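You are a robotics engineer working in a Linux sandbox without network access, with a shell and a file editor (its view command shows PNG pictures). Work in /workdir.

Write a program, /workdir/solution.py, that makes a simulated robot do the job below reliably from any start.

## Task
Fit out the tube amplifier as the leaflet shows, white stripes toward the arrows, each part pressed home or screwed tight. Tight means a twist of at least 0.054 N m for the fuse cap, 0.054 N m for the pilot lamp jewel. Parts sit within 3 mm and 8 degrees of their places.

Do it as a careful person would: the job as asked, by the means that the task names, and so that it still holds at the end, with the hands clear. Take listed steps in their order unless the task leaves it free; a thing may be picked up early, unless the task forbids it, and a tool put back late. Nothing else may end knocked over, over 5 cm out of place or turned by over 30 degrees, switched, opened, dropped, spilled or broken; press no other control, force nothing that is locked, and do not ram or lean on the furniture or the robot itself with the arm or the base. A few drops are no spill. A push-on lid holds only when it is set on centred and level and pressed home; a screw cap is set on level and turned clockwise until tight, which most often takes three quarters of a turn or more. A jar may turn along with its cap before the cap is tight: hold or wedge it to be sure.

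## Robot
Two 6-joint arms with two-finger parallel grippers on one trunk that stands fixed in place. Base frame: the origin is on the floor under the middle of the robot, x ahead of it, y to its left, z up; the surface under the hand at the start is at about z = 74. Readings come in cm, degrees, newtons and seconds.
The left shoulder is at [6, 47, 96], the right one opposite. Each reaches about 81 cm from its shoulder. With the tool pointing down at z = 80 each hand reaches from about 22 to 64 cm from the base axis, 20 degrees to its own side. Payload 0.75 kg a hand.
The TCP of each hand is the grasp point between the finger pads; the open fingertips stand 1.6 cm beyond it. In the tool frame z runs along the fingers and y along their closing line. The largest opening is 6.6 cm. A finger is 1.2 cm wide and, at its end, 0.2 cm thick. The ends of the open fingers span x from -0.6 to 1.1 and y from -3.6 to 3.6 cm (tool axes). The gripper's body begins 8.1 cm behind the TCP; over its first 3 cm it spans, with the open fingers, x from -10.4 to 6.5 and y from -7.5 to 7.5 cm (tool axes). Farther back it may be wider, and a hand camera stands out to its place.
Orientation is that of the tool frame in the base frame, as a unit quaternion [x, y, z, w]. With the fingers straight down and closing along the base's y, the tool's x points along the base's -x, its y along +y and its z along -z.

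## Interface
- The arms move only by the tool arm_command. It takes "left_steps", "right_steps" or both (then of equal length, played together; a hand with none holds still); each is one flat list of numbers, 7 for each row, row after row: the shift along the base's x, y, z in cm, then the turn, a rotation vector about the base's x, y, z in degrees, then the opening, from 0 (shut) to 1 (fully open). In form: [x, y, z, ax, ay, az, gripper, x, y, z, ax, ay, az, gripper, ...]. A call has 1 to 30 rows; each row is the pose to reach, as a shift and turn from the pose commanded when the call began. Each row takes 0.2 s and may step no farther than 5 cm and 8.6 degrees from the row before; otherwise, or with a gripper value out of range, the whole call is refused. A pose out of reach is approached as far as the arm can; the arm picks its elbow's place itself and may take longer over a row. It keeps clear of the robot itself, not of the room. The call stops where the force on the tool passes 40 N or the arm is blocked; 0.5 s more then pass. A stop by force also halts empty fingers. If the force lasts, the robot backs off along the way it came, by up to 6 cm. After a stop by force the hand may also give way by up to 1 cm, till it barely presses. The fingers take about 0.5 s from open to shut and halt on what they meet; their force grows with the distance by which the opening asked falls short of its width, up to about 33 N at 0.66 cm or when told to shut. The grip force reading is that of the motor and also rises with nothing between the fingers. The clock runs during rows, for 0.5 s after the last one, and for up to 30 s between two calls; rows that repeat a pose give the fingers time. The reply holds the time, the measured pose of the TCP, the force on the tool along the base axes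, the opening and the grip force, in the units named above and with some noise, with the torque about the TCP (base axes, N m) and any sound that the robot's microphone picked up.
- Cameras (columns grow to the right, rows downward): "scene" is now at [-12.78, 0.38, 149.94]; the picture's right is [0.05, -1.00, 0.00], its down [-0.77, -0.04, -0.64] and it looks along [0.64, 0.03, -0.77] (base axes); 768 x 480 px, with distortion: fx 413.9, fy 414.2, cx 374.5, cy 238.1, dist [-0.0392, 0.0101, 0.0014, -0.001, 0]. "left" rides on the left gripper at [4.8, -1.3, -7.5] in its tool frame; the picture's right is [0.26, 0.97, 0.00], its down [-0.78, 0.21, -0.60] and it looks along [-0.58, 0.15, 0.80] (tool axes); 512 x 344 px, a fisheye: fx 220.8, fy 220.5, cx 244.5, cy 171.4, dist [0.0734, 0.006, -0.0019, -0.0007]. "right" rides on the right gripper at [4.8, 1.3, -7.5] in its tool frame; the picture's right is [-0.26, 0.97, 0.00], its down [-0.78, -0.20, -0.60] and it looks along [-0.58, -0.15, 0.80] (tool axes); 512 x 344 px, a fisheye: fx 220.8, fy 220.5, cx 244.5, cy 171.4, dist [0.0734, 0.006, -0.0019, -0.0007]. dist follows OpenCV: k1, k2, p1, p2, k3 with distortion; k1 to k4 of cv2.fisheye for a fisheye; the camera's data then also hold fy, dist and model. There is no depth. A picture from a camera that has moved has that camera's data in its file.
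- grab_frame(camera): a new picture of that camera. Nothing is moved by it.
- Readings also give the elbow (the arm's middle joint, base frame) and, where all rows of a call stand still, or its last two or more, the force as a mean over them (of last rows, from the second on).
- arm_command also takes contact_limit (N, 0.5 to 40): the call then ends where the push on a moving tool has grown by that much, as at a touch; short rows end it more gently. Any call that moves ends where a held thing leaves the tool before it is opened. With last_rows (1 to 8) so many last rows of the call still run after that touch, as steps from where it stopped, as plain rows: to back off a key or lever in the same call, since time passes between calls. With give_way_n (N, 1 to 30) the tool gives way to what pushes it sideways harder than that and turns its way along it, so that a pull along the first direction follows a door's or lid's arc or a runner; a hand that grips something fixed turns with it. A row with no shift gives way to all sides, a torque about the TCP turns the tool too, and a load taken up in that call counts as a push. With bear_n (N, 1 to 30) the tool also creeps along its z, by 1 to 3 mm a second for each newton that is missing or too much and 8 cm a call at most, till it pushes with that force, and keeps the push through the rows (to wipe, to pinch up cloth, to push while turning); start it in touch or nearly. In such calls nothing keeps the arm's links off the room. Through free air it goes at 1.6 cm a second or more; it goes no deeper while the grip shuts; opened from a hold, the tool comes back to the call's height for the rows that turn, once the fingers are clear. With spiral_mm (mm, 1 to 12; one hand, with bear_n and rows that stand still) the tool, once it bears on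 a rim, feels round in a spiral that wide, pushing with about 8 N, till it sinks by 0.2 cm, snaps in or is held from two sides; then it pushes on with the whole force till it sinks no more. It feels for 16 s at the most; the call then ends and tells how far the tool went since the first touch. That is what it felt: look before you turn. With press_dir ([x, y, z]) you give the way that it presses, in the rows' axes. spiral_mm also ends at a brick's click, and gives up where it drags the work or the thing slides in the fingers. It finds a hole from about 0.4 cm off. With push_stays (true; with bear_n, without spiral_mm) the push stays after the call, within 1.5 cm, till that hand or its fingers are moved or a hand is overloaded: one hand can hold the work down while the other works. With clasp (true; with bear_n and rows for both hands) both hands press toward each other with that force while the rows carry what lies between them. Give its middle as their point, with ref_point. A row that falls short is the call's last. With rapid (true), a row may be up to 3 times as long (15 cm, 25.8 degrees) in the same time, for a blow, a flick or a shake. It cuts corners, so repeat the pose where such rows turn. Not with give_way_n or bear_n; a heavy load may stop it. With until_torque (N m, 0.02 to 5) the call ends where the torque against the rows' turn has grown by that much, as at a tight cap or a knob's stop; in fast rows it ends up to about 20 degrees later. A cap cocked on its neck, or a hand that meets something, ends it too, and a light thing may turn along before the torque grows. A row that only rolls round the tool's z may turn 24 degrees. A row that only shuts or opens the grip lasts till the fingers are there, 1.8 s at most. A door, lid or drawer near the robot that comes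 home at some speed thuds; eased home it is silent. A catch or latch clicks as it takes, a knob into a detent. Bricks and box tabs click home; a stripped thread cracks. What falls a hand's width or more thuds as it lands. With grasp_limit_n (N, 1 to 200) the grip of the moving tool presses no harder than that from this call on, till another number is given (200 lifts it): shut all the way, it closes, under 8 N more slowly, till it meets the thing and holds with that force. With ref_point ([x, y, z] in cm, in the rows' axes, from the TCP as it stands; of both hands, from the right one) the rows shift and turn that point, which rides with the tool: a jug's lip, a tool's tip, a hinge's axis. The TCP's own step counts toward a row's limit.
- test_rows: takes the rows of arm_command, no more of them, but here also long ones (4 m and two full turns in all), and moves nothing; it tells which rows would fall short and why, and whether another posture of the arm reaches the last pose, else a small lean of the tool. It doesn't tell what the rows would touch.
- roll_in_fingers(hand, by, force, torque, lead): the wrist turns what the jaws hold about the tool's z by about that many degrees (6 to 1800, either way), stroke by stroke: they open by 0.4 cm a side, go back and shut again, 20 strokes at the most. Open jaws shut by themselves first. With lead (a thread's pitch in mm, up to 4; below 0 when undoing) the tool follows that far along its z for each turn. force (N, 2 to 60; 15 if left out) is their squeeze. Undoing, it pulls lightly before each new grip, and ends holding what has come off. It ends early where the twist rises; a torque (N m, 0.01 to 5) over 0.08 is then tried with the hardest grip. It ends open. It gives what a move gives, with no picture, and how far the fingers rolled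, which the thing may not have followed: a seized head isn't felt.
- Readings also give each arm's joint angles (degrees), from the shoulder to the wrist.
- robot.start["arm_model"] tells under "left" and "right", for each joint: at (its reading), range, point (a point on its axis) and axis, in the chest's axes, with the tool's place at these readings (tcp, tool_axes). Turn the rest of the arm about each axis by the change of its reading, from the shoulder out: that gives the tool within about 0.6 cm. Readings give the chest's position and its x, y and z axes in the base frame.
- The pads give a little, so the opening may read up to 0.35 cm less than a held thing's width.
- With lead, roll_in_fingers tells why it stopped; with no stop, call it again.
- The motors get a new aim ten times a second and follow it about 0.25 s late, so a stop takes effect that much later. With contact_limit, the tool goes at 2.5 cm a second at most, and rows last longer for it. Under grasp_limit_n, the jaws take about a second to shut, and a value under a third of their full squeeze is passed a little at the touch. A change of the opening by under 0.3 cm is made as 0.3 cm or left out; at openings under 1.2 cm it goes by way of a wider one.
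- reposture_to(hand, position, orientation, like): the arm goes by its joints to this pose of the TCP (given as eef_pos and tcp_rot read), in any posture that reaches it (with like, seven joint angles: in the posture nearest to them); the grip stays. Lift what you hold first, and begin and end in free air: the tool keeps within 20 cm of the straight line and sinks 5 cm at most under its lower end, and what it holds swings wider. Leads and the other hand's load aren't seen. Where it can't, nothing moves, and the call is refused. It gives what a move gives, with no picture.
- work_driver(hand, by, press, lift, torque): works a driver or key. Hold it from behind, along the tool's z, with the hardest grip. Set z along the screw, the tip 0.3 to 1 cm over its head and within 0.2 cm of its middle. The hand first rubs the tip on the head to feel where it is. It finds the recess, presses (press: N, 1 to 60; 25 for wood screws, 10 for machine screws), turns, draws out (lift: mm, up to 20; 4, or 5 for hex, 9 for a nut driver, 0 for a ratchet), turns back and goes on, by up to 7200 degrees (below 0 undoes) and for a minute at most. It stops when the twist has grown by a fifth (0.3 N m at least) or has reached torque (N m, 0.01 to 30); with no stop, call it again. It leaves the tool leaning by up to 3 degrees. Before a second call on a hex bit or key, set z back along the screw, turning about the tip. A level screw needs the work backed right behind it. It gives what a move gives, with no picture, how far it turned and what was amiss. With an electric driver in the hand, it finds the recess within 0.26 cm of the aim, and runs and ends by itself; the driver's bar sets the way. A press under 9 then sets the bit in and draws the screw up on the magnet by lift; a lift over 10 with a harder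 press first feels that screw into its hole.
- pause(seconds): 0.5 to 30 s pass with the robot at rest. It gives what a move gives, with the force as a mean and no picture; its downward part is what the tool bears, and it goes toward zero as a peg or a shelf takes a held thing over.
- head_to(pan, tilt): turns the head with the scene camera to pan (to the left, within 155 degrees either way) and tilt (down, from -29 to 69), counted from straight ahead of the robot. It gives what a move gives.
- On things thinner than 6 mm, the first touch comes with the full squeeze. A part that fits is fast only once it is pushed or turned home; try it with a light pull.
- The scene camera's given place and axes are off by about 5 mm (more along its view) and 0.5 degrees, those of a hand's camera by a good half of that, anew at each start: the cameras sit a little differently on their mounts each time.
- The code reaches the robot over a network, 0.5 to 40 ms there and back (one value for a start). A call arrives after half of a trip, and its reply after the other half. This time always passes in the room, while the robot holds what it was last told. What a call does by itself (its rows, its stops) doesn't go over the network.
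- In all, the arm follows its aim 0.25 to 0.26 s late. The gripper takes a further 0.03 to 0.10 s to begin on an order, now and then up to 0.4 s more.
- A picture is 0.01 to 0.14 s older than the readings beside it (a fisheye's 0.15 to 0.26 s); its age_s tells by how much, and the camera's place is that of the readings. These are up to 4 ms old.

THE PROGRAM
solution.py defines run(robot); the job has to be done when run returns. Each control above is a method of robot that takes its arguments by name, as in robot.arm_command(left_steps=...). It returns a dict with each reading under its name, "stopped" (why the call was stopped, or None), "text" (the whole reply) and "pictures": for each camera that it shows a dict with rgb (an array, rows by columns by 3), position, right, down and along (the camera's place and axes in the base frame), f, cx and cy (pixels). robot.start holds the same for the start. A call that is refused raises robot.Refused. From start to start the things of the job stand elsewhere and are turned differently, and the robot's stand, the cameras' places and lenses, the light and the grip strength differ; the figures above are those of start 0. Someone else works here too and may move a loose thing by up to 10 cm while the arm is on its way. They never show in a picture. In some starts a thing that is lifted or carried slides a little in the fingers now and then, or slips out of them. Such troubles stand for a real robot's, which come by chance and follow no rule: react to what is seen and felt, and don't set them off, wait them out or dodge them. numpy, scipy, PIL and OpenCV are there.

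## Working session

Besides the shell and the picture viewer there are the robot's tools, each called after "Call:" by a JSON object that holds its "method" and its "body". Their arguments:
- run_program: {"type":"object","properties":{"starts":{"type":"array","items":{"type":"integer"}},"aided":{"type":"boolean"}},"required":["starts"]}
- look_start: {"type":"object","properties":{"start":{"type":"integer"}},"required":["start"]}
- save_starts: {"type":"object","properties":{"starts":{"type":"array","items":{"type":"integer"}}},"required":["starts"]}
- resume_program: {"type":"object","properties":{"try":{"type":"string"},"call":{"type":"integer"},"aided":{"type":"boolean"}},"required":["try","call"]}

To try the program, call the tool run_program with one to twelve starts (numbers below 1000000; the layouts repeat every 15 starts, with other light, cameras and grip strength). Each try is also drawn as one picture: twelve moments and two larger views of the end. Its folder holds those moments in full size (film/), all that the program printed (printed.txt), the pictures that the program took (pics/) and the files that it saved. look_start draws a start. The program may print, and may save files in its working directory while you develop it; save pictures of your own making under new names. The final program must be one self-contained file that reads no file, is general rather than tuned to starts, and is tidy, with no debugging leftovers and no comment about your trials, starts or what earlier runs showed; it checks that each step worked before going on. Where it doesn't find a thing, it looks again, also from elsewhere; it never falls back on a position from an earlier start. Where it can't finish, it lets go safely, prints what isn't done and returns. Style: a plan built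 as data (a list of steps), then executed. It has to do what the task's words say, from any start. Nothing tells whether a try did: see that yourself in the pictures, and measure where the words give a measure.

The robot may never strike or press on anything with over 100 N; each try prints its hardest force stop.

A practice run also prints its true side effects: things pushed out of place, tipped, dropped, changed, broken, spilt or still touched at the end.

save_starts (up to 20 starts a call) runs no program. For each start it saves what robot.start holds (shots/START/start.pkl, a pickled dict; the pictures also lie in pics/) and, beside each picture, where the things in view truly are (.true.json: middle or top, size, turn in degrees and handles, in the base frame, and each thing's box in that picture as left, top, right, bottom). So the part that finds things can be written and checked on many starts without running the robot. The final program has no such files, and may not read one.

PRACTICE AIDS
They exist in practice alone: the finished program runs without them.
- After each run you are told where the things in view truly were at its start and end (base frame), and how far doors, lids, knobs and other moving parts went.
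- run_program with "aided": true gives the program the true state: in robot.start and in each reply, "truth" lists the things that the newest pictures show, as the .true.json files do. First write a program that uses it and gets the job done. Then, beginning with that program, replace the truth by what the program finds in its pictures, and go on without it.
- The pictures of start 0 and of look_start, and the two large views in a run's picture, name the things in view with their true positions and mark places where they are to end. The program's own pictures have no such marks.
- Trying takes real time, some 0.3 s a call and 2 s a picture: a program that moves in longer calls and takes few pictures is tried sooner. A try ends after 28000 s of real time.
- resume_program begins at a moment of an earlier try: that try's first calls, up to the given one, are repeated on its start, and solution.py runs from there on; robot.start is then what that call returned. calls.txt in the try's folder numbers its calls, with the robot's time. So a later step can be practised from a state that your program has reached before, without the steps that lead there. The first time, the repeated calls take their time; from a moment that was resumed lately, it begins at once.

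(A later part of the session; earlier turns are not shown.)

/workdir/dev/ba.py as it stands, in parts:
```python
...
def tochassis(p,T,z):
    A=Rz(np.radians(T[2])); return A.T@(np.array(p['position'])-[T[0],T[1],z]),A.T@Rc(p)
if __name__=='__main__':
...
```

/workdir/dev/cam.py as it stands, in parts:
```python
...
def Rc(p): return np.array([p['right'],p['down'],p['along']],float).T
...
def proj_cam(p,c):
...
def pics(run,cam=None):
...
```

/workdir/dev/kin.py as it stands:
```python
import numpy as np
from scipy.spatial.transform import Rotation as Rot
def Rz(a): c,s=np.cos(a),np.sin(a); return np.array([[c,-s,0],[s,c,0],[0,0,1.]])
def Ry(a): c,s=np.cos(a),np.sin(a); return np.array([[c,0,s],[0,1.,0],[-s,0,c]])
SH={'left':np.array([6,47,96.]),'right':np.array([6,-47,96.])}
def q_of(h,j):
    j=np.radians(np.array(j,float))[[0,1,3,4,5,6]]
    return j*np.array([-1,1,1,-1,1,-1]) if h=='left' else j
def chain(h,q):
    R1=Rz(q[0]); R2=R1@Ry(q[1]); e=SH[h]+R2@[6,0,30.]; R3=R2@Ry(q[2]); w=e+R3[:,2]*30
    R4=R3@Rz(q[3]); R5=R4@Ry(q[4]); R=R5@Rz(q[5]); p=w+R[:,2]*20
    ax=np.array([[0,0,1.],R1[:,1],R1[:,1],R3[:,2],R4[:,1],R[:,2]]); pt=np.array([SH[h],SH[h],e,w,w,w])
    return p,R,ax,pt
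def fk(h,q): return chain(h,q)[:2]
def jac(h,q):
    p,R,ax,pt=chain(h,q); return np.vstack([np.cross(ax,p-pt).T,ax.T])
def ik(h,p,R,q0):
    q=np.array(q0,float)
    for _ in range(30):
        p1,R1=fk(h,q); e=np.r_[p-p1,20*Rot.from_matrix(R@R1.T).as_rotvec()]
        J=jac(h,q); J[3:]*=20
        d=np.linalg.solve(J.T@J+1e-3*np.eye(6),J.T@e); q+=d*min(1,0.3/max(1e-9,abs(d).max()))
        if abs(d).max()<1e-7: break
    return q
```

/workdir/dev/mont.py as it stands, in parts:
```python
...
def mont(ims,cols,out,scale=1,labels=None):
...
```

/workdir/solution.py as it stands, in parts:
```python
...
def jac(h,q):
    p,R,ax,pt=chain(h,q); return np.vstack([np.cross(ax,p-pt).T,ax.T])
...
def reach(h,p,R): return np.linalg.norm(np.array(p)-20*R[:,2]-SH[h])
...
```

```bash
cd /workdir
cat >> dev/cam.py <<'E'
def elev(p,X,w,z0,z1,s,o=None,R=None,grid=True):
    o=np.array(p['position']) if o is None else o; R=Rc(p) if R is None else R
    d=np.array([X[0]-o[0],X[1]-o[1],0.]); d/=np.linalg.norm(d); r=np.array([d[1],-d[0],0])
    a,z=np.meshgrid(np.arange(-w,w,1/s),np.arange(z1,z0,-1/s))
    P=np.array([X[0],X[1],0])+a[...,None]*r+z[...,None]*np.array([0,0,1.])
    m=proj_cam(p,(P-o)@R).astype(np.float32); im=cv2.remap(p['rgb'],m[...,0],m[...,1],cv2.INTER_CUBIC)[...,::-1].copy()
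    if grid:
        for zz in np.arange(np.ceil(z0),z1): y=int((z1-zz)*s); cv2.line(im,(0,y),(10,y),(0,255,255)); cv2.putText(im,'%d'%zz,(10,y+4),0,0.35,(0,255,255))
        for aa in np.arange(np.ceil(-w),w): x=int((aa+w)*s); cv2.line(im,(x,im.shape[0]-(16 if aa==0 else 8)),(x,im.shape[0]),(0,255,255))
    return im
E
python3 - <<'E'
import sys; sys.path.insert(0,'/workdir/dev')
from cam import *; from mont import *
P=[p for p in pics('005_start0') if p['cam']!='scene']
for p in P: p['position']=p['position']+(np.array([0,0.1,0.1]) if p['cam']=='left' else np.array([0.25,0.25,-0.3]))
s=60
ims=[elev(P[2],(60.8,48.3),2.5,74,88,s),elev(P[5],(53.4,36.5),2.,74,83,s),elev(P[2],(59.9,42),2.,74,83,s),elev(P[14],(69.7,-23.5),3,74,88,s),elev(P[13],(70.1,-29.7),2.5,74,88,s),elev(P[14],(69.3,-16.7),2.5,74,88,s)]
H=max(i.shape[0] for i in ims)
cv2.imwrite('/workdir/v/a.png',np.hstack([np.pad(i,((H-i.shape[0],0),(0,0),(0,0))) for i in ims]))
F,W=pickle.load(open('/workdir/dev/ba2.pkl','rb'))
ims=[]
for X in ((5.8,-4.2),(2.5,-8.6),(-15.1,-8.6),(-5.8,-4.2),(-8.7,1.2)):
    c=[]
    for p,o,R,e in W:
        d=np.r_[X,1]-o; n=np.linalg.norm(d); uv=proj_cam(p,d@R)
        if e<0.3 and p['cam']=='left' and 180<uv[0]<330 and 20<uv[1]<320 and (uv[1]<100 or 190<uv[0]<290): c.append((n*(0.3+(-d[2]/n)),p,o,R))
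    c.sort(key=lambda a:a[0])
    ims+=[elev(p,X,2.2,-1.5,3.5,80,o,R) for _,p,o,R in c[:2]]
mont(ims[0::2]+ims[1::2],5,'/workdir/v/b.png')
E
```

```text
(no output)
```

View /workdir/v/a.png

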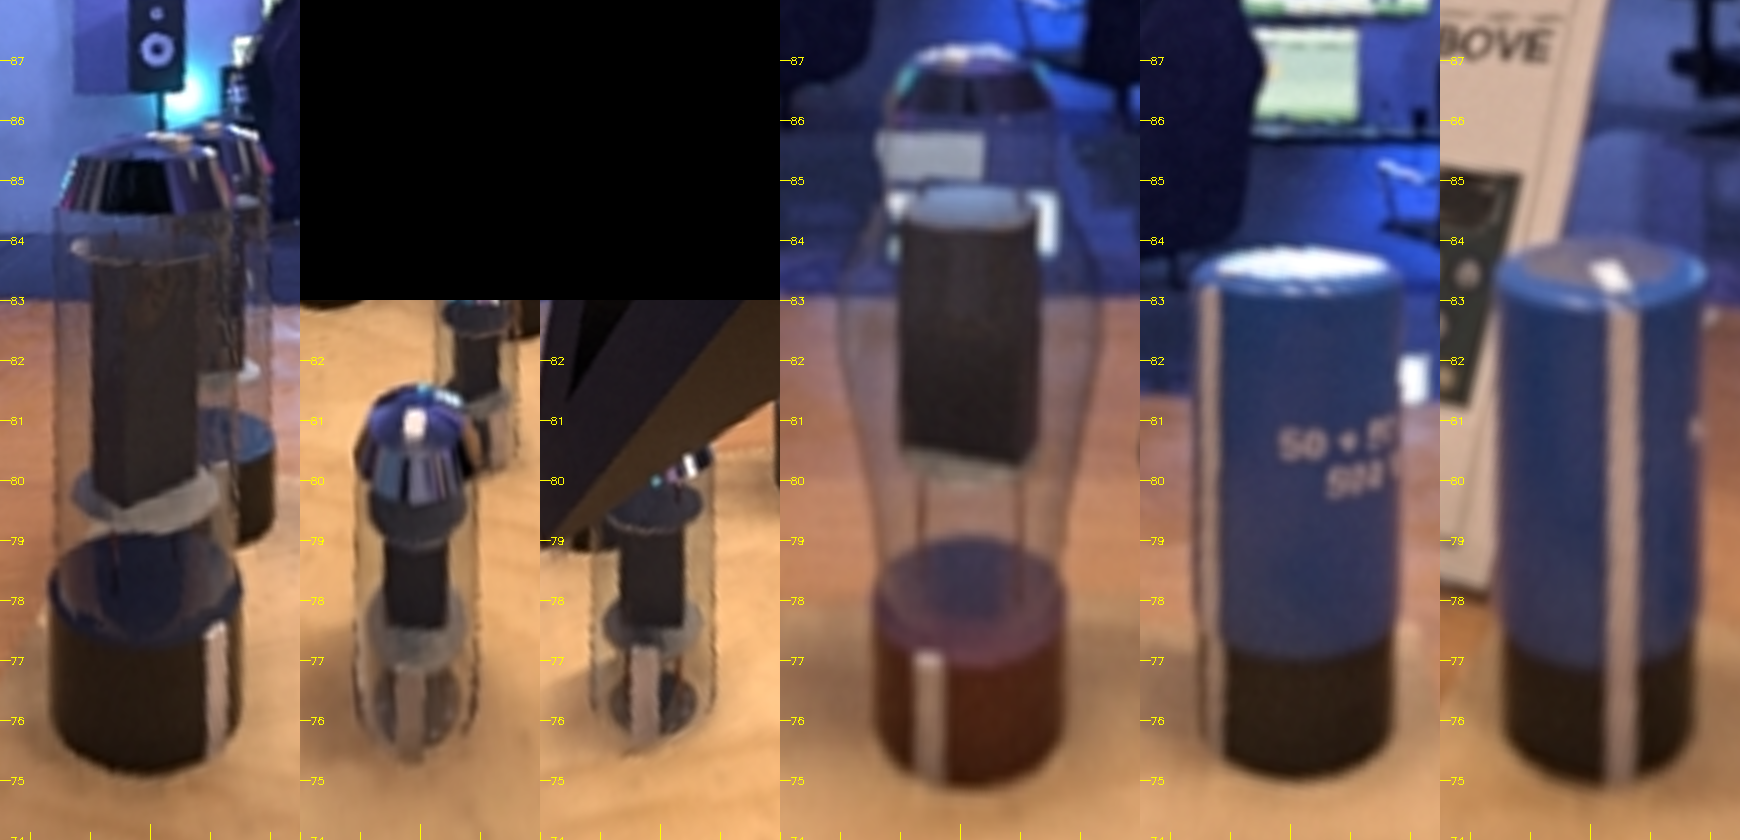

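View /workdir/v/b.png

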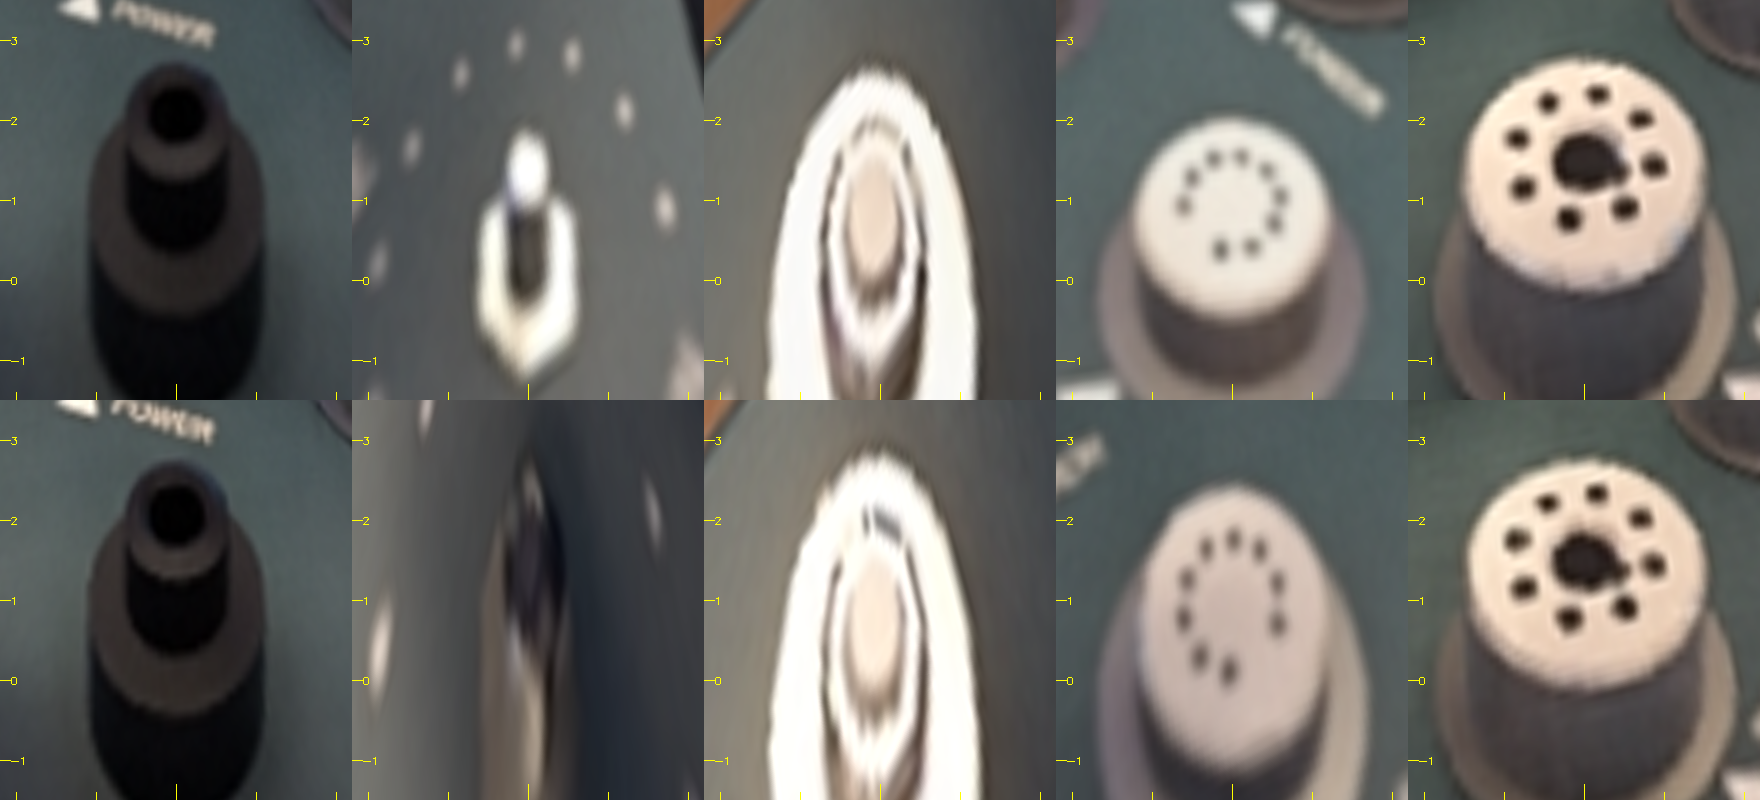

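```bash
cd /workdir
mkdir -p src; cat > src/10_base.py <<'E'
"""Fit out the tube amplifier as its leaflet shows.

Lengths are in cm, angles in radians unless a name says otherwise. Poses are 4 x 4 matrices.
"""
import itertools
from dataclasses import dataclass

import cv2
import numpy as np
from scipy.optimize import least_squares
from scipy.spatial.transform import Rotation

rad = np.radians
norm = np.linalg.norm
UP = np.array([0.0, 0.0, 1.0])


class Trouble(Exception):
    """A step did not work out."""


# ---------------------------------------------------------------- geometry

def rot_z(angle):
    c, s = np.cos(angle), np.sin(angle)
    return np.array([[c, -s, 0.0], [s, c, 0.0], [0.0, 0.0, 1.0]])


def rot_y(angle):
    c, s = np.cos(angle), np.sin(angle)
    return np.array([[c, 0.0, s], [0.0, 1.0, 0.0], [-s, 0.0, c]])


def rot_vec(vector):
    return cv2.Rodrigues(np.array(vector, float))[0]


def vec_of(matrix):
    return Rotation.from_matrix(matrix).as_rotvec()


def pose(place=(0, 0, 0), turn=None):
    result = np.eye(4)
    result[:3, 3] = place
    if turn is not None:
        result[:3, :3] = turn
    return result


def inverse(frame):
    return pose(-frame[:3, :3].T @ frame[:3, 3], frame[:3, :3].T)


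def apply(frame, points):
    return np.asarray(points, float) @ frame[:3, :3].T + frame[:3, 3]


def nudged(frame, step):
    """The frame shifted by step[:3] and turned about its own origin by step[3:]."""
    return pose(frame[:3, 3] + step[:3], rot_vec(step[3:]) @ frame[:3, :3])


def difference(frame, origin):
    """The step that nudges origin into frame."""
    return np.r_[frame[:3, 3] - origin[:3, 3], vec_of(frame[:3, :3] @ origin[:3, :3].T)]


def raised(frame, height):
    return pose(frame[:3, 3] + height * UP, frame[:3, :3])


def wrap(angle):
    return (angle + np.pi) % (2 * np.pi) - np.pi


def yaw_of(frame):
    return np.arctan2(frame[1, 0], frame[0, 0])


def tool_pose(place, heading, lean=0.0):
    """Fingers down, their tips swung out by lean toward heading; they close across the heading."""
    return pose(place, rot_z(heading) @ rot_y(np.pi - lean))


# ---------------------------------------------------------------- pictures

class Picture:
    """A camera's picture, with the best known pose of that camera (x right, y down, z along)."""

    def __init__(self, data):
        self.rgb = np.asarray(data["rgb"], np.float32)
        self.gray = self.rgb.mean(axis=2)
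        self.focal = np.array([data["f"], data.get("fy", data["f"])])
        self.centre = np.array([data["cx"], data["cy"]])
        self.dist = np.array(data.get("dist", np.zeros(5)), float)
        self.fisheye = data.get("model") == "fisheye"
        axes = np.array([data["right"], data["down"], data["along"]], float).T
        self.pose = pose(data["position"], Rotation.from_matrix(axes).as_matrix())

    def project(self, points, camera=None):
        camera = self.pose if camera is None else camera
        local = (np.asarray(points, float) - camera[:3, 3]) @ camera[:3, :3]
        k = self.dist
        if self.fisheye:
            radius = np.maximum(np.hypot(local[..., 0], local[..., 1]), 1e-9)
            angle = np.arctan2(radius, local[..., 2])
            a2 = np.minimum(angle * angle, 2.5)
            bent = angle * (1 + a2 * (k[0] + a2 * (k[1] + a2 * (k[2] + a2 * k[3]))))
            return local[..., :2] * (bent / radius)[..., None] * self.focal + self.centre
        depth = np.maximum(local[..., 2], 1e-3)
        x, y = local[..., 0] / depth, local[..., 1] / depth
        r2 = np.minimum(x * x + y * y, 4.0)
        radial = 1 + r2 * (k[0] + r2 * (k[1] + r2 * k[4]))
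        bent = np.stack([x * radial + 2 * k[2] * x * y + k[3] * (r2 + 2 * x * x),
                         y * radial + 2 * k[3] * x * y + k[2] * (r2 + 2 * y * y)], -1)
        return bent * self.focal + self.centre

    def inside(self, pixels, margin=2):
        height, width = self.gray.shape
        u, v = pixels[..., 0], pixels[..., 1]
        within = (u > margin) & (u < width - 1 - margin) & (v > margin) & (v < height - 1 - margin)
        if self.fisheye:
            within &= np.hypot(u - width / 2, v - height / 2) < 0.485 * width
        return within

    def read(self, pixels, image=None):
        """The image's values at an array of pixel positions."""
        image = self.gray if image is None else image
        grid = pixels.reshape(-1, pixels.shape[-2], 2).astype(np.float32)
        values = cv2.remap(image, grid, None, cv2.INTER_CUBIC, borderMode=cv2.BORDER_REPLICATE)
        return values.reshape(pixels.shape[:-1] + image.shape[2:])


def summit(scores):
    """Where a score map peaks, as (column, row) from its middle, and how high; None at its border."""
    row, col = np.unravel_index(np.argmax(scores), scores.shape)
    if not (0 < row < scores.shape[0] - 1 and 0 < col < scores.shape[1] - 1):
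        return None, 0.0
    fine = [(a - c) / (2 * (a - 2 * b + c) - 1e-9)
            for a, b, c in (scores[row, col - 1:col + 2], scores[row - 1:row + 2, col])]
    return np.array([col, row]) + fine - (np.array(scores.shape[::-1]) - 1) / 2, scores[row, col]


E
cat > src/20_chassis.py <<'E'
# ---------------------------------------------------------------- the chassis
# Its frame lies in the middle of the top plate: x to the right, y to the back, z up.

TABLE_Z = 74.0
PLATE_Z = TABLE_Z + 5.6
CHASSIS_HALF = (18.0, 11.5)
OCTALS = [(-14.5 + 5.8 * i, 1.0, 1.57) for i in range(6)] + [(12.2, -4.4, 1.57)]
NOVALS = [(x, -4.4, 1.0) for x in (-11.6, -5.8, 0.0)]
FUSE_HOLDER = (5.8, -4.4, 2.1)
SHAFTS = [(x, -8.8, 1.4) for x in (2.5, 8.5, 14.5)]
LAMP = (-15.1, -8.8, 0.8)
MARKS = ([("octal", place) for place in OCTALS] + [("noval", place) for place in NOVALS]
         + [("arrow", (x, y - 2.225, 0)) for x, y, _ in OCTALS]
         + [("arrow", (x, y - 2.03, 0)) for x, y, _ in NOVALS]
         + [("dot", (x + 1.9 * np.sin(a), y + 1.9 * np.cos(a), 0))
            for x, y, _ in SHAFTS for a in rad(27 * np.arange(-5, 6))])
MARK_SCALE = 20


def mark_pattern(kind):
    """How a mark looks from above, at MARK_SCALE pixels a cm."""
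    half = round(MARK_SCALE * {"octal": 1.15, "noval": 0.85, "arrow": 0.5, "dot": 0.35}[kind])
    size = 2 * half + 1
    line = (np.arange(4 * size) - (4 * size - 1) / 2) / (4 * MARK_SCALE)
    x, y = np.meshgrid(line, line)

    def holes(circle, radius, degrees):
        return np.any([np.hypot(x - circle * np.cos(a), y - circle * np.sin(a)) < radius
                       for a in rad(degrees)], axis=0)

    if kind == "octal":
        shade = np.where(np.hypot(x, y) < 1.55, 1.0, 0.4)
        shade[holes(0.87, 0.17, 22.5 + 45 * np.arange(8)) | (np.hypot(x, y) < 0.43)] = 0
        shade[(abs(x) < 0.13) & (y < 0) & (y > -0.55)] = 0
    elif kind == "noval":
        shade = np.where(np.hypot(x, y) < 1.15, 1.0, 0.5)
        shade[holes(0.6, 0.09, 36 * np.arange(1, 10) - 90)] = 0
    elif kind == "arrow":
        shade = (y > -0.3) & (abs(x) < 0.7 * (0.3 - y))
    else:
        shade = np.hypot(x, y) < 0.11
    return cv2.resize(shade.astype(np.float32), (size, size), interpolation=cv2.INTER_AREA)


PATTERNS = {kind: mark_pattern(kind) for kind in ("octal", "noval", "arrow", "dot")}


def match_mark(picture, camera, kind, place, window):
    """How well a mark fits round its place, for a camera posed in the chassis frame; None if unseen."""
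    pixels = picture.project(np.array(place) + np.array([[0, 0, 0], [0.1, 0, 0], [0, 0.1, 0]]), camera)
    sharpness = np.linalg.svd(10 * (pixels[1:] - pixels[0]))[1]
    if not picture.inside(pixels[0], 4) or sharpness[1] < (6.0 if kind in ("dot", "noval") else 2.0):
        return None
    pattern = cv2.GaussianBlur(PATTERNS[kind], (0, 0), 0.8 * MARK_SCALE / np.sqrt(sharpness.prod()),
                               borderType=cv2.BORDER_REPLICATE)
    half = len(pattern) // 2 + round(window * MARK_SCALE)
    line = np.arange(-half, half + 1) / MARK_SCALE
    x, y = np.meshgrid(line, line)
    patch = picture.read(picture.project(np.stack([x, y, 0 * x], -1) + place, camera))
    return cv2.matchTemplate(patch, pattern, cv2.TM_CCOEFF_NORMED)


def slide_onto_marks(picture, camera, window):
    """The camera pose shifted level so that the large marks fit best."""
    votes = np.zeros((2 * round(window * MARK_SCALE) + 1,) * 2, np.float32)
    for kind, place in MARKS:
        scores = match_mark(picture, camera, kind, place, window) if kind in ("octal", "arrow") else None
        if scores is not None:
            slack = np.ones((1 + 2 * round(1.6 * window),) * 2)
            votes += cv2.dilate(np.clip(scores - 0.6, 0, 1), slack) * (2 if kind == "octal" else 1)
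    shift, _ = summit(cv2.GaussianBlur(votes, (0, 0), 3))
    return camera if shift is None else nudged(camera, np.r_[-shift / MARK_SCALE, 0, 0, 0, 0])


@dataclass
class Fix:
    """A camera's pose in the chassis frame, as the marks in one picture give it."""
    camera: np.ndarray
    information: np.ndarray
    marks: int


def fix_on_chassis(picture, guess, spread, turn_spread, search=0.0):
    """Locate a camera by the marks on the chassis, from a guess that is good to about the spreads."""
    camera = slide_onto_marks(picture, guess, search) if search else guess
    guess = camera
    prior = np.r_[[1 / spread] * 3, [1 / turn_spread] * 3]
    for window in (0.9, 0.5, 0.3, 0.25) if turn_spread > rad(1) else (0.4, 0.25):
        places, pixels, large = [], [], 0
        for kind, place in MARKS:
            if kind in ("noval", "dot") and window > 0.4:
                continue
            scores = match_mark(picture, camera, kind, place, window)
            shift, score = (None, 0) if scores is None else summit(scores)
            if score > (0.8 if kind == "dot" else 0.77):
                places.append(place)
                pixels.append(picture.project(place + np.r_[shift / MARK_SCALE, 0], camera))
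                large += kind != "dot"
        if len(places) < 4 or large < 2:
            return None

        def misfit(step):
            seen = picture.project(places, nudged(guess, step)) - pixels
            return np.r_[seen.ravel() / 0.25, step * prior]

        fit = least_squares(misfit, difference(camera, guess), loss="soft_l1", x_scale=1 / prior)
        camera = nudged(guess, fit.x)
    good = norm(fit.fun[:-6].reshape(-1, 2), axis=1) < 3
    if good.sum() < max(4, 0.6 * len(good)):
        return None
    return Fix(camera, fit.jac.T @ fit.jac, int(good.sum()))


E
cat > src/30_arm.py <<'E'
# ---------------------------------------------------------------- the arms

SHOULDERS = {"left": np.array([6.0, 47.0, 96.0]), "right": np.array([6.0, -47.0, 96.0])}
UPPER_ARM, FOREARM, HAND = np.array([6.0, 0.0, 30.0]), 30.0, 20.0
FULL_OPENING = 6.6
JOINT_LOW = rad([-170, -100, 22, -170, -100, -170])
JOINT_HIGH = rad([170, 68, 170, 170, 120, 170])
SLACK = rad([0.17, 1.1, 0.35, 0.1, 0.15, 0.15])
ERROR_SPREAD = np.r_[rad([1.5, 1, 1, 3, 3, 4]), [0.15] * 3, rad([0.3, 0.3]), [0.45] * 3, rad([0.3] * 3)]
VIEW_NOISE = np.r_[[0.04] * 3, rad([0.08, 0.12, 0.08])]


def forward(joints):
    """The tool's pose from the shoulder, for waist, shoulder, elbow, roll, pitch and tool roll."""
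    upper = rot_z(joints[0]) @ rot_y(joints[1])
    fore = upper @ rot_y(joints[2])
    turn = fore @ rot_z(joints[3]) @ rot_y(joints[4]) @ rot_z(joints[5])
    return pose(upper @ UPPER_ARM + FOREARM * fore[:, 2] + HAND * turn[:, 2], turn)


def backward(tool):
    """The joints for a tool pose from the shoulder, elbow up and wrist bent down; None out of reach."""
    wrist = tool[:3, 3] - HAND * tool[:3, 2]
    span, upper = norm(wrist), norm(UPPER_ARM)
    if not 8 < span < upper + FOREARM:
        return None
    crook = np.arctan2(UPPER_ARM[0], UPPER_ARM[2])
    bend = np.arccos((span ** 2 - upper ** 2 - FOREARM ** 2) / (2 * upper * FOREARM))
    waist = np.arctan2(wrist[1], wrist[0])
    shoulder = (np.arccos(wrist[2] / span) - crook
                - np.arctan2(FOREARM * np.sin(bend), upper + FOREARM * np.cos(bend)))
    rest = (rot_z(waist) @ rot_y(shoulder + bend + crook)).T @ tool[:3, :3]
    return np.array([waist, shoulder, bend + crook, np.arctan2(rest[1, 2], rest[0, 2]),
                     np.arccos(np.clip(rest[2, 2], -1, 1)), np.arctan2(rest[2, 1], -rest[2, 0])])


class Arm:
    """One arm. Its poses are true ones: the readings corrected by what the calibration found.

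    errors holds the joints' offsets, the shoulder's shift and tilt, and the camera's shift and turn.
    """

    def __init__(self, robot, side):
        self.robot, self.side = robot, side
        self.sign = 1 if side == "left" else -1
        self.errors = np.zeros(len(ERROR_SPREAD))
        self.take(robot.start)
        self.aim = self.joints.copy()
        self.drag = np.zeros(6)
        self.grip = min(self.opening, FULL_OPENING)
        self.mount = inverse(self.read_pose) @ Picture(robot.start["pictures"][side]).pose

    def take(self, reply):
        """Keep this arm's readings from a reply."""
        self.reply = reply
        self.read_pose = pose(reply[self.side + "_eef_pos"],
                              Rotation.from_quat(reply[self.side + "_tcp_rot"]).as_matrix())
        self.joints = self.joints_of_reading(self.read_pose)
        self.opening = reply[self.side + "_opening"]
        self.force = np.array(reply[self.side + "_wrist_force"])
        self.moment = np.array(reply[self.side + "_moment"])
        return reply

    def joints_of_reading(self, reading):
        joints = backward(pose(-SHOULDERS[self.side]) @ reading)
        if joints is None:
            joints = rad(np.delete(self.reply[self.side + "_joint angles"], 2))
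            joints[[0, 3, 5]] *= -self.sign
        return joints

    def shoulder(self, errors):
        return pose(SHOULDERS[self.side] + errors[6:9], rot_vec([*errors[9:11], 0]))

    def tool_at(self, joints, errors=None):
        errors = self.errors if errors is None else errors
        return self.shoulder(errors) @ forward(joints + errors[:6])

    def camera_in_tool(self, errors=None):
        return nudged(self.mount, (self.errors if errors is None else errors)[11:])

    @property
    def tool(self):
        return self.tool_at(self.joints)

    def joints_for(self, tool):
        """The joint readings at which the tool has this pose; None where it can't."""
        joints = backward(inverse(self.shoulder(self.errors)) @ tool)
        if joints is None:
            return None
        joints -= self.errors[:6]
        return joints if np.all((joints > JOINT_LOW) & (joints < JOINT_HIGH)) else None

    def look(self):
        """A new picture of the hand's camera, posed by the arm's model."""
        picture = Picture(self.robot.grab_frame(camera=self.side)["pictures"][self.side])
        picture.joints = self.joints_of_reading(picture.pose @ inverse(self.mount))
        picture.tool = self.tool_at(picture.joints)
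        picture.pose = picture.tool @ self.camera_in_tool()
        return picture

    def send(self, aims, grip=None, **options):
        """Play a list of joint aims as rows; stops at the first call that is cut short."""
        if grip is not None:
            self.grip = grip
        for first in range(0, len(aims), 30):
            origin, rows = forward(self.aim), []
            for aim in aims[first:first + 30]:
                step = difference(forward(aim), origin)
                rows += [*step[:3], *np.degrees(step[3:]), np.clip(self.grip / FULL_OPENING, 0, 1)]
            self.take(self.robot.arm_command(**{self.side + "_steps": [float(v) for v in rows]}, **options))
            self.aim = aim
            if self.reply["stopped"]:
                self.aim, self.drag = self.joints.copy(), np.zeros(6)
                break
        return self.reply

    def rows_along(self, path, pace):
        """Joint aims through the joint readings in path, each led by the slack that friction takes up."""
        aims, last = [], self.joints
        lead = np.clip(self.aim - self.joints, -2 * SLACK - rad(0.5), 2 * SLACK + rad(0.5))
        self.aim = self.joints + lead
        for joints in path:
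            drag = np.where(abs(joints - last) > rad(0.04), np.sign(joints - last), self.drag)
            lead = lead + (drag - self.drag) * SLACK
            start = aims[-1] if aims else self.aim
            self.drag, last = drag, joints
            for count in itertools.count(1):
                between = np.linspace(start, joints + lead, count + 1)
                steps = np.array([difference(forward(b), forward(a)) for a, b in zip(between, between[1:])])
                if norm(steps[:, :3], axis=1).max() < pace and norm(steps[:, 3:], axis=1).max() < rad(8):
                    break
            aims += list(between[1:])
        return aims

    def line_to(self, *tools, pace=3.0, rest=1, grip=None, **options):
        """Move the tool in straight lines through these poses, by at most pace cm a row."""
        path, last = [], self.tool
        for tool in tools:
            step = difference(tool, last)
            count = int(max(norm(step[:3]) / (0.8 * pace), norm(step[3:]) / rad(6.5))) + 1
            path += [self.joints_for(nudged(last, step * (i + 1) / count)) for i in range(count)]
            last = tool
        if path[-1] is None:
            raise Trouble(f"the {self.side} arm can't reach there")
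        aims = self.rows_along([joints for joints in path if joints is not None], max(pace, 2.5))
        return self.send(aims + aims[-1:] * rest, grip, **options)

    def settle(self, tool, point=(0, 0, 0), across=0.05, height=0.25, tries=8):
        """Creep up on a tool pose till a point that rides with the tool is within the tolerances."""
        goal = self.joints_for(tool)
        if goal is None:
            raise Trouble(f"the {self.side} arm can't reach there")
        for _ in range(tries):
            off = apply(self.tool, point) - apply(tool, point)
            if norm(off[:2]) < across and abs(off[2]) < height and norm(difference(self.tool, tool)[3:]) < rad(0.9):
                return True
            self.send(self.rows_along([self.fewest_joints(tool, point, across, height)], 4.5))
        return False

    def fewest_joints(self, tool, point, across, height):
        """Joint readings that put the point in place while as few joints as can be have to break loose."""
        rider = pose(point)
        here = self.tool @ rider
        weights = 1 / np.r_[across, across, height, rad([0.7] * 3)]
        wanted = difference(tool @ rider, here) * weights
        effect = np.array([difference(self.tool_at(self.joints + 1e-4 * axis) @ rider, here) / 1e-4
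                           for axis in np.eye(6)]).T * weights[:, None]
        jitter = norm(effect, axis=0) * rad([0.04, 0.2, 0.12, 0.12, 0.2, 0.2])
        best = (np.inf, None)
        for chosen in itertools.product((False, True), repeat=6):
            chosen, change = np.array(chosen), np.zeros(6)
            if chosen.any():
                change[chosen] = np.linalg.lstsq(effect[:, chosen], wanted, rcond=None)[0]
                cost = np.sum((effect @ change - wanted) ** 2) + 0.5 * np.sum(jitter[chosen] ** 2)
                best = min(best, (cost, change), key=lambda entry: entry[0])
        return self.joints + best[1]

    def set_grip(self, opening, **options):
        return self.send([self.aim] * 3, opening, **options)


def calibrate(views, chassis):
    """Fit the arms' errors and the chassis pose to views of the chassis: (arm, joints, fix) each."""
    arms = list(dict.fromkeys(view[0] for view in views))
    size = len(ERROR_SPREAD)
    weights = [np.linalg.cholesky(np.linalg.inv(np.linalg.inv(fix.information) + np.diag(VIEW_NOISE ** 2))).T
               for _, _, fix in views]

    def unpack(values):
        errors = {arm: values[3 + i * size:3 + (i + 1) * size] * ERROR_SPREAD for i, arm in enumerate(arms)}
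        return errors, nudged(chassis, [values[0], values[1], 0, 0, 0, rad(1.5) * values[2]])

    def misfit(values):
        errors, frame = unpack(values)
        mounts = {arm: arm.camera_in_tool(errors[arm]) for arm in arms}
        return np.concatenate([values] + [
            weight @ difference(inverse(frame) @ arm.tool_at(joints, errors[arm]) @ mounts[arm], fix.camera)
            for weight, (arm, joints, fix) in zip(weights, views)])

    start = np.concatenate([np.zeros(3)] + [arm.errors / ERROR_SPREAD for arm in arms])
    errors, frame = unpack(least_squares(misfit, start, loss="soft_l1", f_scale=2.5, ftol=1e-4).x)
    for arm in arms:
        arm.errors = errors[arm]
    return frame


E
cat > dev/harness.py <<'E'


# ---- development harness
import pickle as _pickle, traceback as _tb, time as _time, zlib as _zlib
np.set_printoptions(precision=2,suppress=True,linewidth=200)
class _Rec:
    def __init__(s,r):
        s._r=r; s.start=r.start; s.Refused=r.Refused; s.n=0; s.truth=r.start.get('truth'); s.f=open('log.pkl','wb'); s._put('start',{},r.start)
    def _put(s,name,kw,rep):
        rep=dict(rep); rep['pictures']={c:{**p,'rgb':None} for c,p in rep.get('pictures',{}).items()}
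        _pickle.dump((s.n,name,kw,rep),s.f); s.f.flush()
    def note(s,name,obj): _pickle.dump((s.n,'note:'+name,None,obj),s.f); s.f.flush()
    def __getattr__(s,name):
        def f(**kw):
            s.n+=1; rep=getattr(s._r,name)(**kw); s._put(name,kw,rep)
            if 'truth' in rep: s.truth=rep['truth']
            return rep
        return f
    def __reduce__(s): return (int,())
def extras(rep):
    std=('eef_pos','tcp_rot','wrist_force','moment','opening','finger_force','joint angles','elbow','chest','head pan','clock','joints allow','mean force')
    return ' | '.join(l for l in rep['text'].split('\n') if not any(k in l.split(':')[0] for k in std))
_run=run
def run(robot):
    r=_Rec(robot); t=_time.time()
    try: _run(r)
    except Exception: _tb.print_exc(file=__import__('sys').stdout)
    print('real time %.0f, cpu %.0f, calls %d'%(_time.time()-t,_time.process_time(),r.n))
E
cat > dev/e6.py <<'E'
def true_thing(robot,name,near=None):
    c=[t for t in robot.truth if name in t['name']]
    if near is not None: c.sort(key=lambda t:norm(np.array(t['centre'])[:len(near)]-near))
    return c[0] if c else None
def calib(robot):
    arms={s:Arm(robot,s) for s in SHOULDERS}
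    t=true_thing(robot,'chassis'); C=pose([*t['centre'][:2],PLATE_Z],rot_z(rad(t['yaw'])))
    for a in arms.values(): a.line_to(tool_pose([28,a.sign*36,104],0))
    views=[]
    for a in arms.values():
        s=a.sign; a.line_to(tool_pose([42,s*22,98],0,rad(15)))
        for (x,y,z),hd,ln in [((-10,-6,14),20,10),((-8,-7,11),55,5),((-4,-9,11),45,35),((-13,-6,12),-10,30),((-16,-4,12),30,-10),((-15,-6,10),75,20),((-8,-9,9),10,10),((-12,-8,15),35,40)]:
            T=tool_pose(apply(C,[s*x,y,z]),-s*rad(hd),rad(ln))
            while a.joints_for(T) is None: T[:2,3]+=(SHOULDERS[a.side]-T[:3,3])[:2]*0.02
            a.line_to(T,rest=2); p=a.look()
            f=fix_on_chassis(p,inverse(C)@p.pose,1.0,rad(3),2.5)
            print(a.side,f and f.marks, f and difference(f.camera,inverse(C)@p.pose)*[1,1,1,57,57,57],difference(a.tool,T)*[1,1,1,57,57,57])
            if f: views.append((a,p.joints,f)); C=calibrate(views,C)
        a.line_to(tool_pose([42,s*22,98],0,rad(15)),tool_pose([28,s*36,104],0))
    print(C[:3,3],np.degrees(yaw_of(C)))
    for a in arms.values(): print(np.degrees(a.errors[:6]),a.errors[6:9],np.degrees(a.errors[9:11]),a.errors[11:14],np.degrees(a.errors[14:]))
    return arms,C
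def run(robot):
    arms,C=calib(robot)
    L,R=arms['left'],arms['right']
    robot.note('state',({s:(a.errors,a.mount,a.aim,a.drag) for s,a in arms.items()},C)); print('state at',robot.n)
    # gripper geometry seen by the other hand
    R.line_to(tool_pose([27,-2,84],rad(90)),grip=6.6)
    def shot(tag):
        p=L.look(); robot.note('geo',(tag,p.pose,R.tool,R.opening))
    L.line_to(tool_pose([27,25,95],rad(-90),rad(45)),tool_pose([27,20,86],rad(-90),rad(55)),rest=2); shot('a')
    R.line_to(tool_pose([27,-2,84],rad(0)),rest=2); shot('b')
    R.set_grip(0); shot('c')
    R.set_grip(6.6)
    L.line_to(tool_pose([27,25,100],rad(-45),rad(20)),tool_pose([28,36,104],0))
    for g in (6.6,5,3.3,2,0.5):
        R.set_grip(g); p=R.look(); robot.note('fing',(R.camera_in_tool(),R.opening))
    R.line_to(tool_pose([28,-36,104],0),grip=6.6)
    # fine positioning
    rng=np.random.default_rng(0)
    for i in range(12):
        T=tool_pose(apply(C,[rng.uniform(-14,0),0,rng.uniform(10,14)]),rad(-35),rad(45))
        L.line_to(raised(T,3),T); e0=apply(L.tool,[5,0,5])-apply(T,[5,0,5]); n=robot.n
        ok=L.settle(T,[5,0,5]); print('settle',ok,robot.n-n,e0,apply(L.tool,[5,0,5])-apply(T,[5,0,5]))
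        T=raised(T,-1); L.line_to(T,pace=0.3); print('   down',apply(L.tool,[5,0,5])-apply(T,[5,0,5]))
    L.line_to(tool_pose([28,36,104],0))
E
cat > build.sh <<'E'
#!/bin/bash
# usage: build.sh [experiment.py]  -> dev build ; build.sh final -> final
cd /workdir
if [ "$1" = final ]; then cat src/*.py > solution.py; else cat src/*.py "$@" dev/harness.py > solution.py; fi
cat src/*.py > dev/lib.py
python3 -c "import ast;ast.parse(open('solution.py').read())"
E
chmod +x build.sh; ./build.sh dev/e6.py; cd dev; python3 -c "
from lib import *
q=rad([20,30,60,25,50,-40]); print(np.degrees(backward(forward(q))))"
```

```text
[ 20.  30.  60.  25.  50. -40.]
```

Call:
{"method": "run_program", "body": {"starts": [4], "aided": true}}

```text
start 4: the program ran to its end; ended at 210 s after 164 calls; force stops 0; side effects: none; picture: runs/008_start4/film.png
truly, at the start (base frame, cm): amplifier chassis middle [49.8, -2.7, 80.1], turned -89.0 degrees; glass fuse middle [53.6, -32.9, 76.0], turned -83.0 degrees; power tube middle [66.0, 39.0, 80.2], turned -87.0 degrees; power tube middle [64.2, 32.8, 80.2], turned -142.0 degrees; power tube middle [62.4, 26.7, 80.2], turned -107.0 degrees; power tube middle [60.3, 40.7, 80.2], turned -52.0 degrees; rectifier tube middle [59.6, -35.6, 81.0], turned -108.0 degrees; plug-in capacitor middle [58.8, -28.9, 79.2], turned -53.0 degrees; plug-in capacitor middle [60.3, -41.8, 79.2], turned -133.0 degrees; preamp tube middle [58.5, 34.5, 78.3], turned -127.0 degrees; tube shield middle [39.7, 23.9, 77.1], turned -105.0 degrees; control knob middle [29.2, -13.6, 75.0], turned -65.0 degrees; preamp tube middle [56.7, 28.4, 78.3], turned -67.0 degrees; tube shield middle [34.6, 15.3, 77.1], turned -114.0 degrees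; control knob middle [38.7, -25.6, 75.0], turned -102.0 degrees; preamp tube middle [51.3, 30.0, 78.3], turned -97.0 degrees
truly, at the end (base frame, cm): amplifier chassis middle [49.8, -2.7, 80.1], turned -89.0 degrees; power tube middle [66.0, 39.0, 80.2], turned -87.0 degrees; power tube middle [64.2, 32.8, 80.2], turned -142.0 degrees; power tube middle [62.4, 26.7, 80.2], turned -107.0 degrees; power tube middle [60.3, 40.7, 80.2], turned -52.0 degrees; rectifier tube middle [59.6, -35.6, 81.0], turned -108.0 degrees; plug-in capacitor middle [58.8, -28.9, 79.2], turned -53.0 degrees; plug-in capacitor middle [60.3, -41.8, 79.2], turned -133.0 degrees; preamp tube middle [58.5, 34.5, 78.3], turned -127.0 degrees; tube shield middle [39.7, 23.9, 77.1], turned -105.0 degrees; control knob middle [29.2, -13.6, 75.0], turned -65.0 degrees; preamp tube middle [56.7, 28.4, 78.3], turned -67.0 degrees; tube shield middle [34.6, 15.3, 77.1], turned -114.0 degrees; control knob middle [38.7, -25.6, 75.0], turned -102.0 degrees; preamp tube middle [51.3, 30.0, 78.3], turned -97.0 degrees; tube shield middle [32.2, 26.9, 77.1], turned -117.0 degrees
-0.19 -0.05 -0.02 -0.26  0.94  0.19]
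left 33 [ 0.07  0.01 -0.06  0.02 -0.09  0.01] [-0.11 -0.3   0.08 -0.11 -0.17 -0.66]
left 8 [ 0.05  0.11  0.09 -0.12 -0.13  0.12] [ 0.08  0.1   0.06  1.15 -0.74  0.07]
left 10 [ 0.02  0.1   0.07 -0.14  0.03 -0.12] [ 0.09 -0.11  0.25 -0.87 -0.18  0.66]
left 14 [ 0.04 -0.08  0.07  0.16  0.11  0.05] [ 0.15  0.22  0.13 -0.25  0.61 -0.21]
left 34 [ 0.02  0.03  0.   -0.01 -0.04  0.04] [-0.23 -0.19 -0.02  1.02 -1.44 -0.22]
left 23 [ 0.03 -0.08 -0.    0.09  0.03  0.09] [ 0.16  0.04  0.18 -0.56  0.04  0.2 ]
right 33 [-1.43  1.53 -0.44  1.76 -0.5  -3.48] [-0.07  0.27 -0.34 -0.26  0.05  0.09]
right 40 [-0.09  0.39  0.05 -0.1   0.23  0.02] [ 0.15 -0.28  0.11  0.14  0.41 -0.12]
right 26 [ 0.01  0.05 -0.08  0.23 -0.35 -0.19] [-0.17  0.2   0.13  0.27  0.02  0.7 ]
right 10 [ 0.02 -0.01 -0.02 -0.05 -0.14 -0.02] [ 0.16 -0.27 -0.03 -0.3  -0.45  0.03]
right 35 [-0.07 -0.12  0.06  0.15 -0.03 -0.06] [ 0.01  0.15 -0.07  0.02 -0.04 -0.29]
right 37 [-0.07 -0.05 -0.    0.06  0.04  0.02] [ 0.21 -0.07  0.22  0.14  0.39  0.17]
right 40 [-0.03 -0.02 -0.03  0.15  0.02  0.  ] [-0.33  0.24 -0.05 -0.79 -0.54  0.46]
right 18 [-0.04 -0.01  0.01 -0.11 -0.16 -0.02] [ 0.12 -0.21  0.21  0.7  -0.28 -0.47]
[49.98 -2.93 79.6 ] -89.03866550408651
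[-1.5   0.54 -0.68  3.54 -0.98  1.1 ] [-0.01 -0.23 -0.05] [ 0.19 -0.19] [-0.18 -0.02  0.08] [-0.01  0.04  0.01]
[ 0.26  0.13  0.28 -1.69 -0.66  5.27] [ 0.01  0.23 -0.07] [-0.28 -0.35] [-0.13 -0.15  0.11] [ 0.23 -0.26  0.03]
state at 38
settle False 8 [-0.13  0.43 -0.79] [-0.06 -0.02 -0.36]
   down [-0.11  0.18 -0.21]
settle False 8 [0.13 0.23 0.19] [ 0.1   0.04 -0.07]
   down [ 0.01 -0.22  0.37]
settle True 6 [ 0.22  0.06 -0.09] [ 0.02 -0.01  0.09]
   down [-0.05  0.17 -0.01]
settle False 8 [-0.1  -0.15  0.12] [-0.06 -0.   -0.08]
   down [0.23 0.07 0.17]
settle True 1 [ 0.08 -0.22  0.18] [ 0.04  0.03 -0.2 ]
   down [-0.1   0.11 -0.03]
settle True 7 [-0.26 -0.19  0.05] [-0.01  0.04  0.03]
   down [ 0.08 -0.17  0.29]
settle True 6 [ 0.33 -0.06 -0.13] [ 0.02 -0.02  0.18]
   down [-0.19 -0.02  0.23]
settle False 8 [ 0.34  0.33 -0.03] [0.09 0.06 0.09]
   down [ 0.09 -0.23  0.37]
settle True 5 [-0.11 -0.18  0.14] [-0.05  0.    0.06]
   down [ 0.06 -0.11  0.3 ]
settle False 8 [0.18 0.2  0.11] [ 0.08 -0.06  0.05]
   down [0.09 0.11 0.24]
settle False 8 [-0.15 -0.03 -0.02] [-0.03 -0.07  0.09]
   down [ 0.07  0.2  -0.02]
settle False 8 [-0.3  -0.38  0.01] [ 0.25 -0.02  0.23]
   down [0.04 0.26 0.2 ]
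real time 125, cpu 6, calls 164
```

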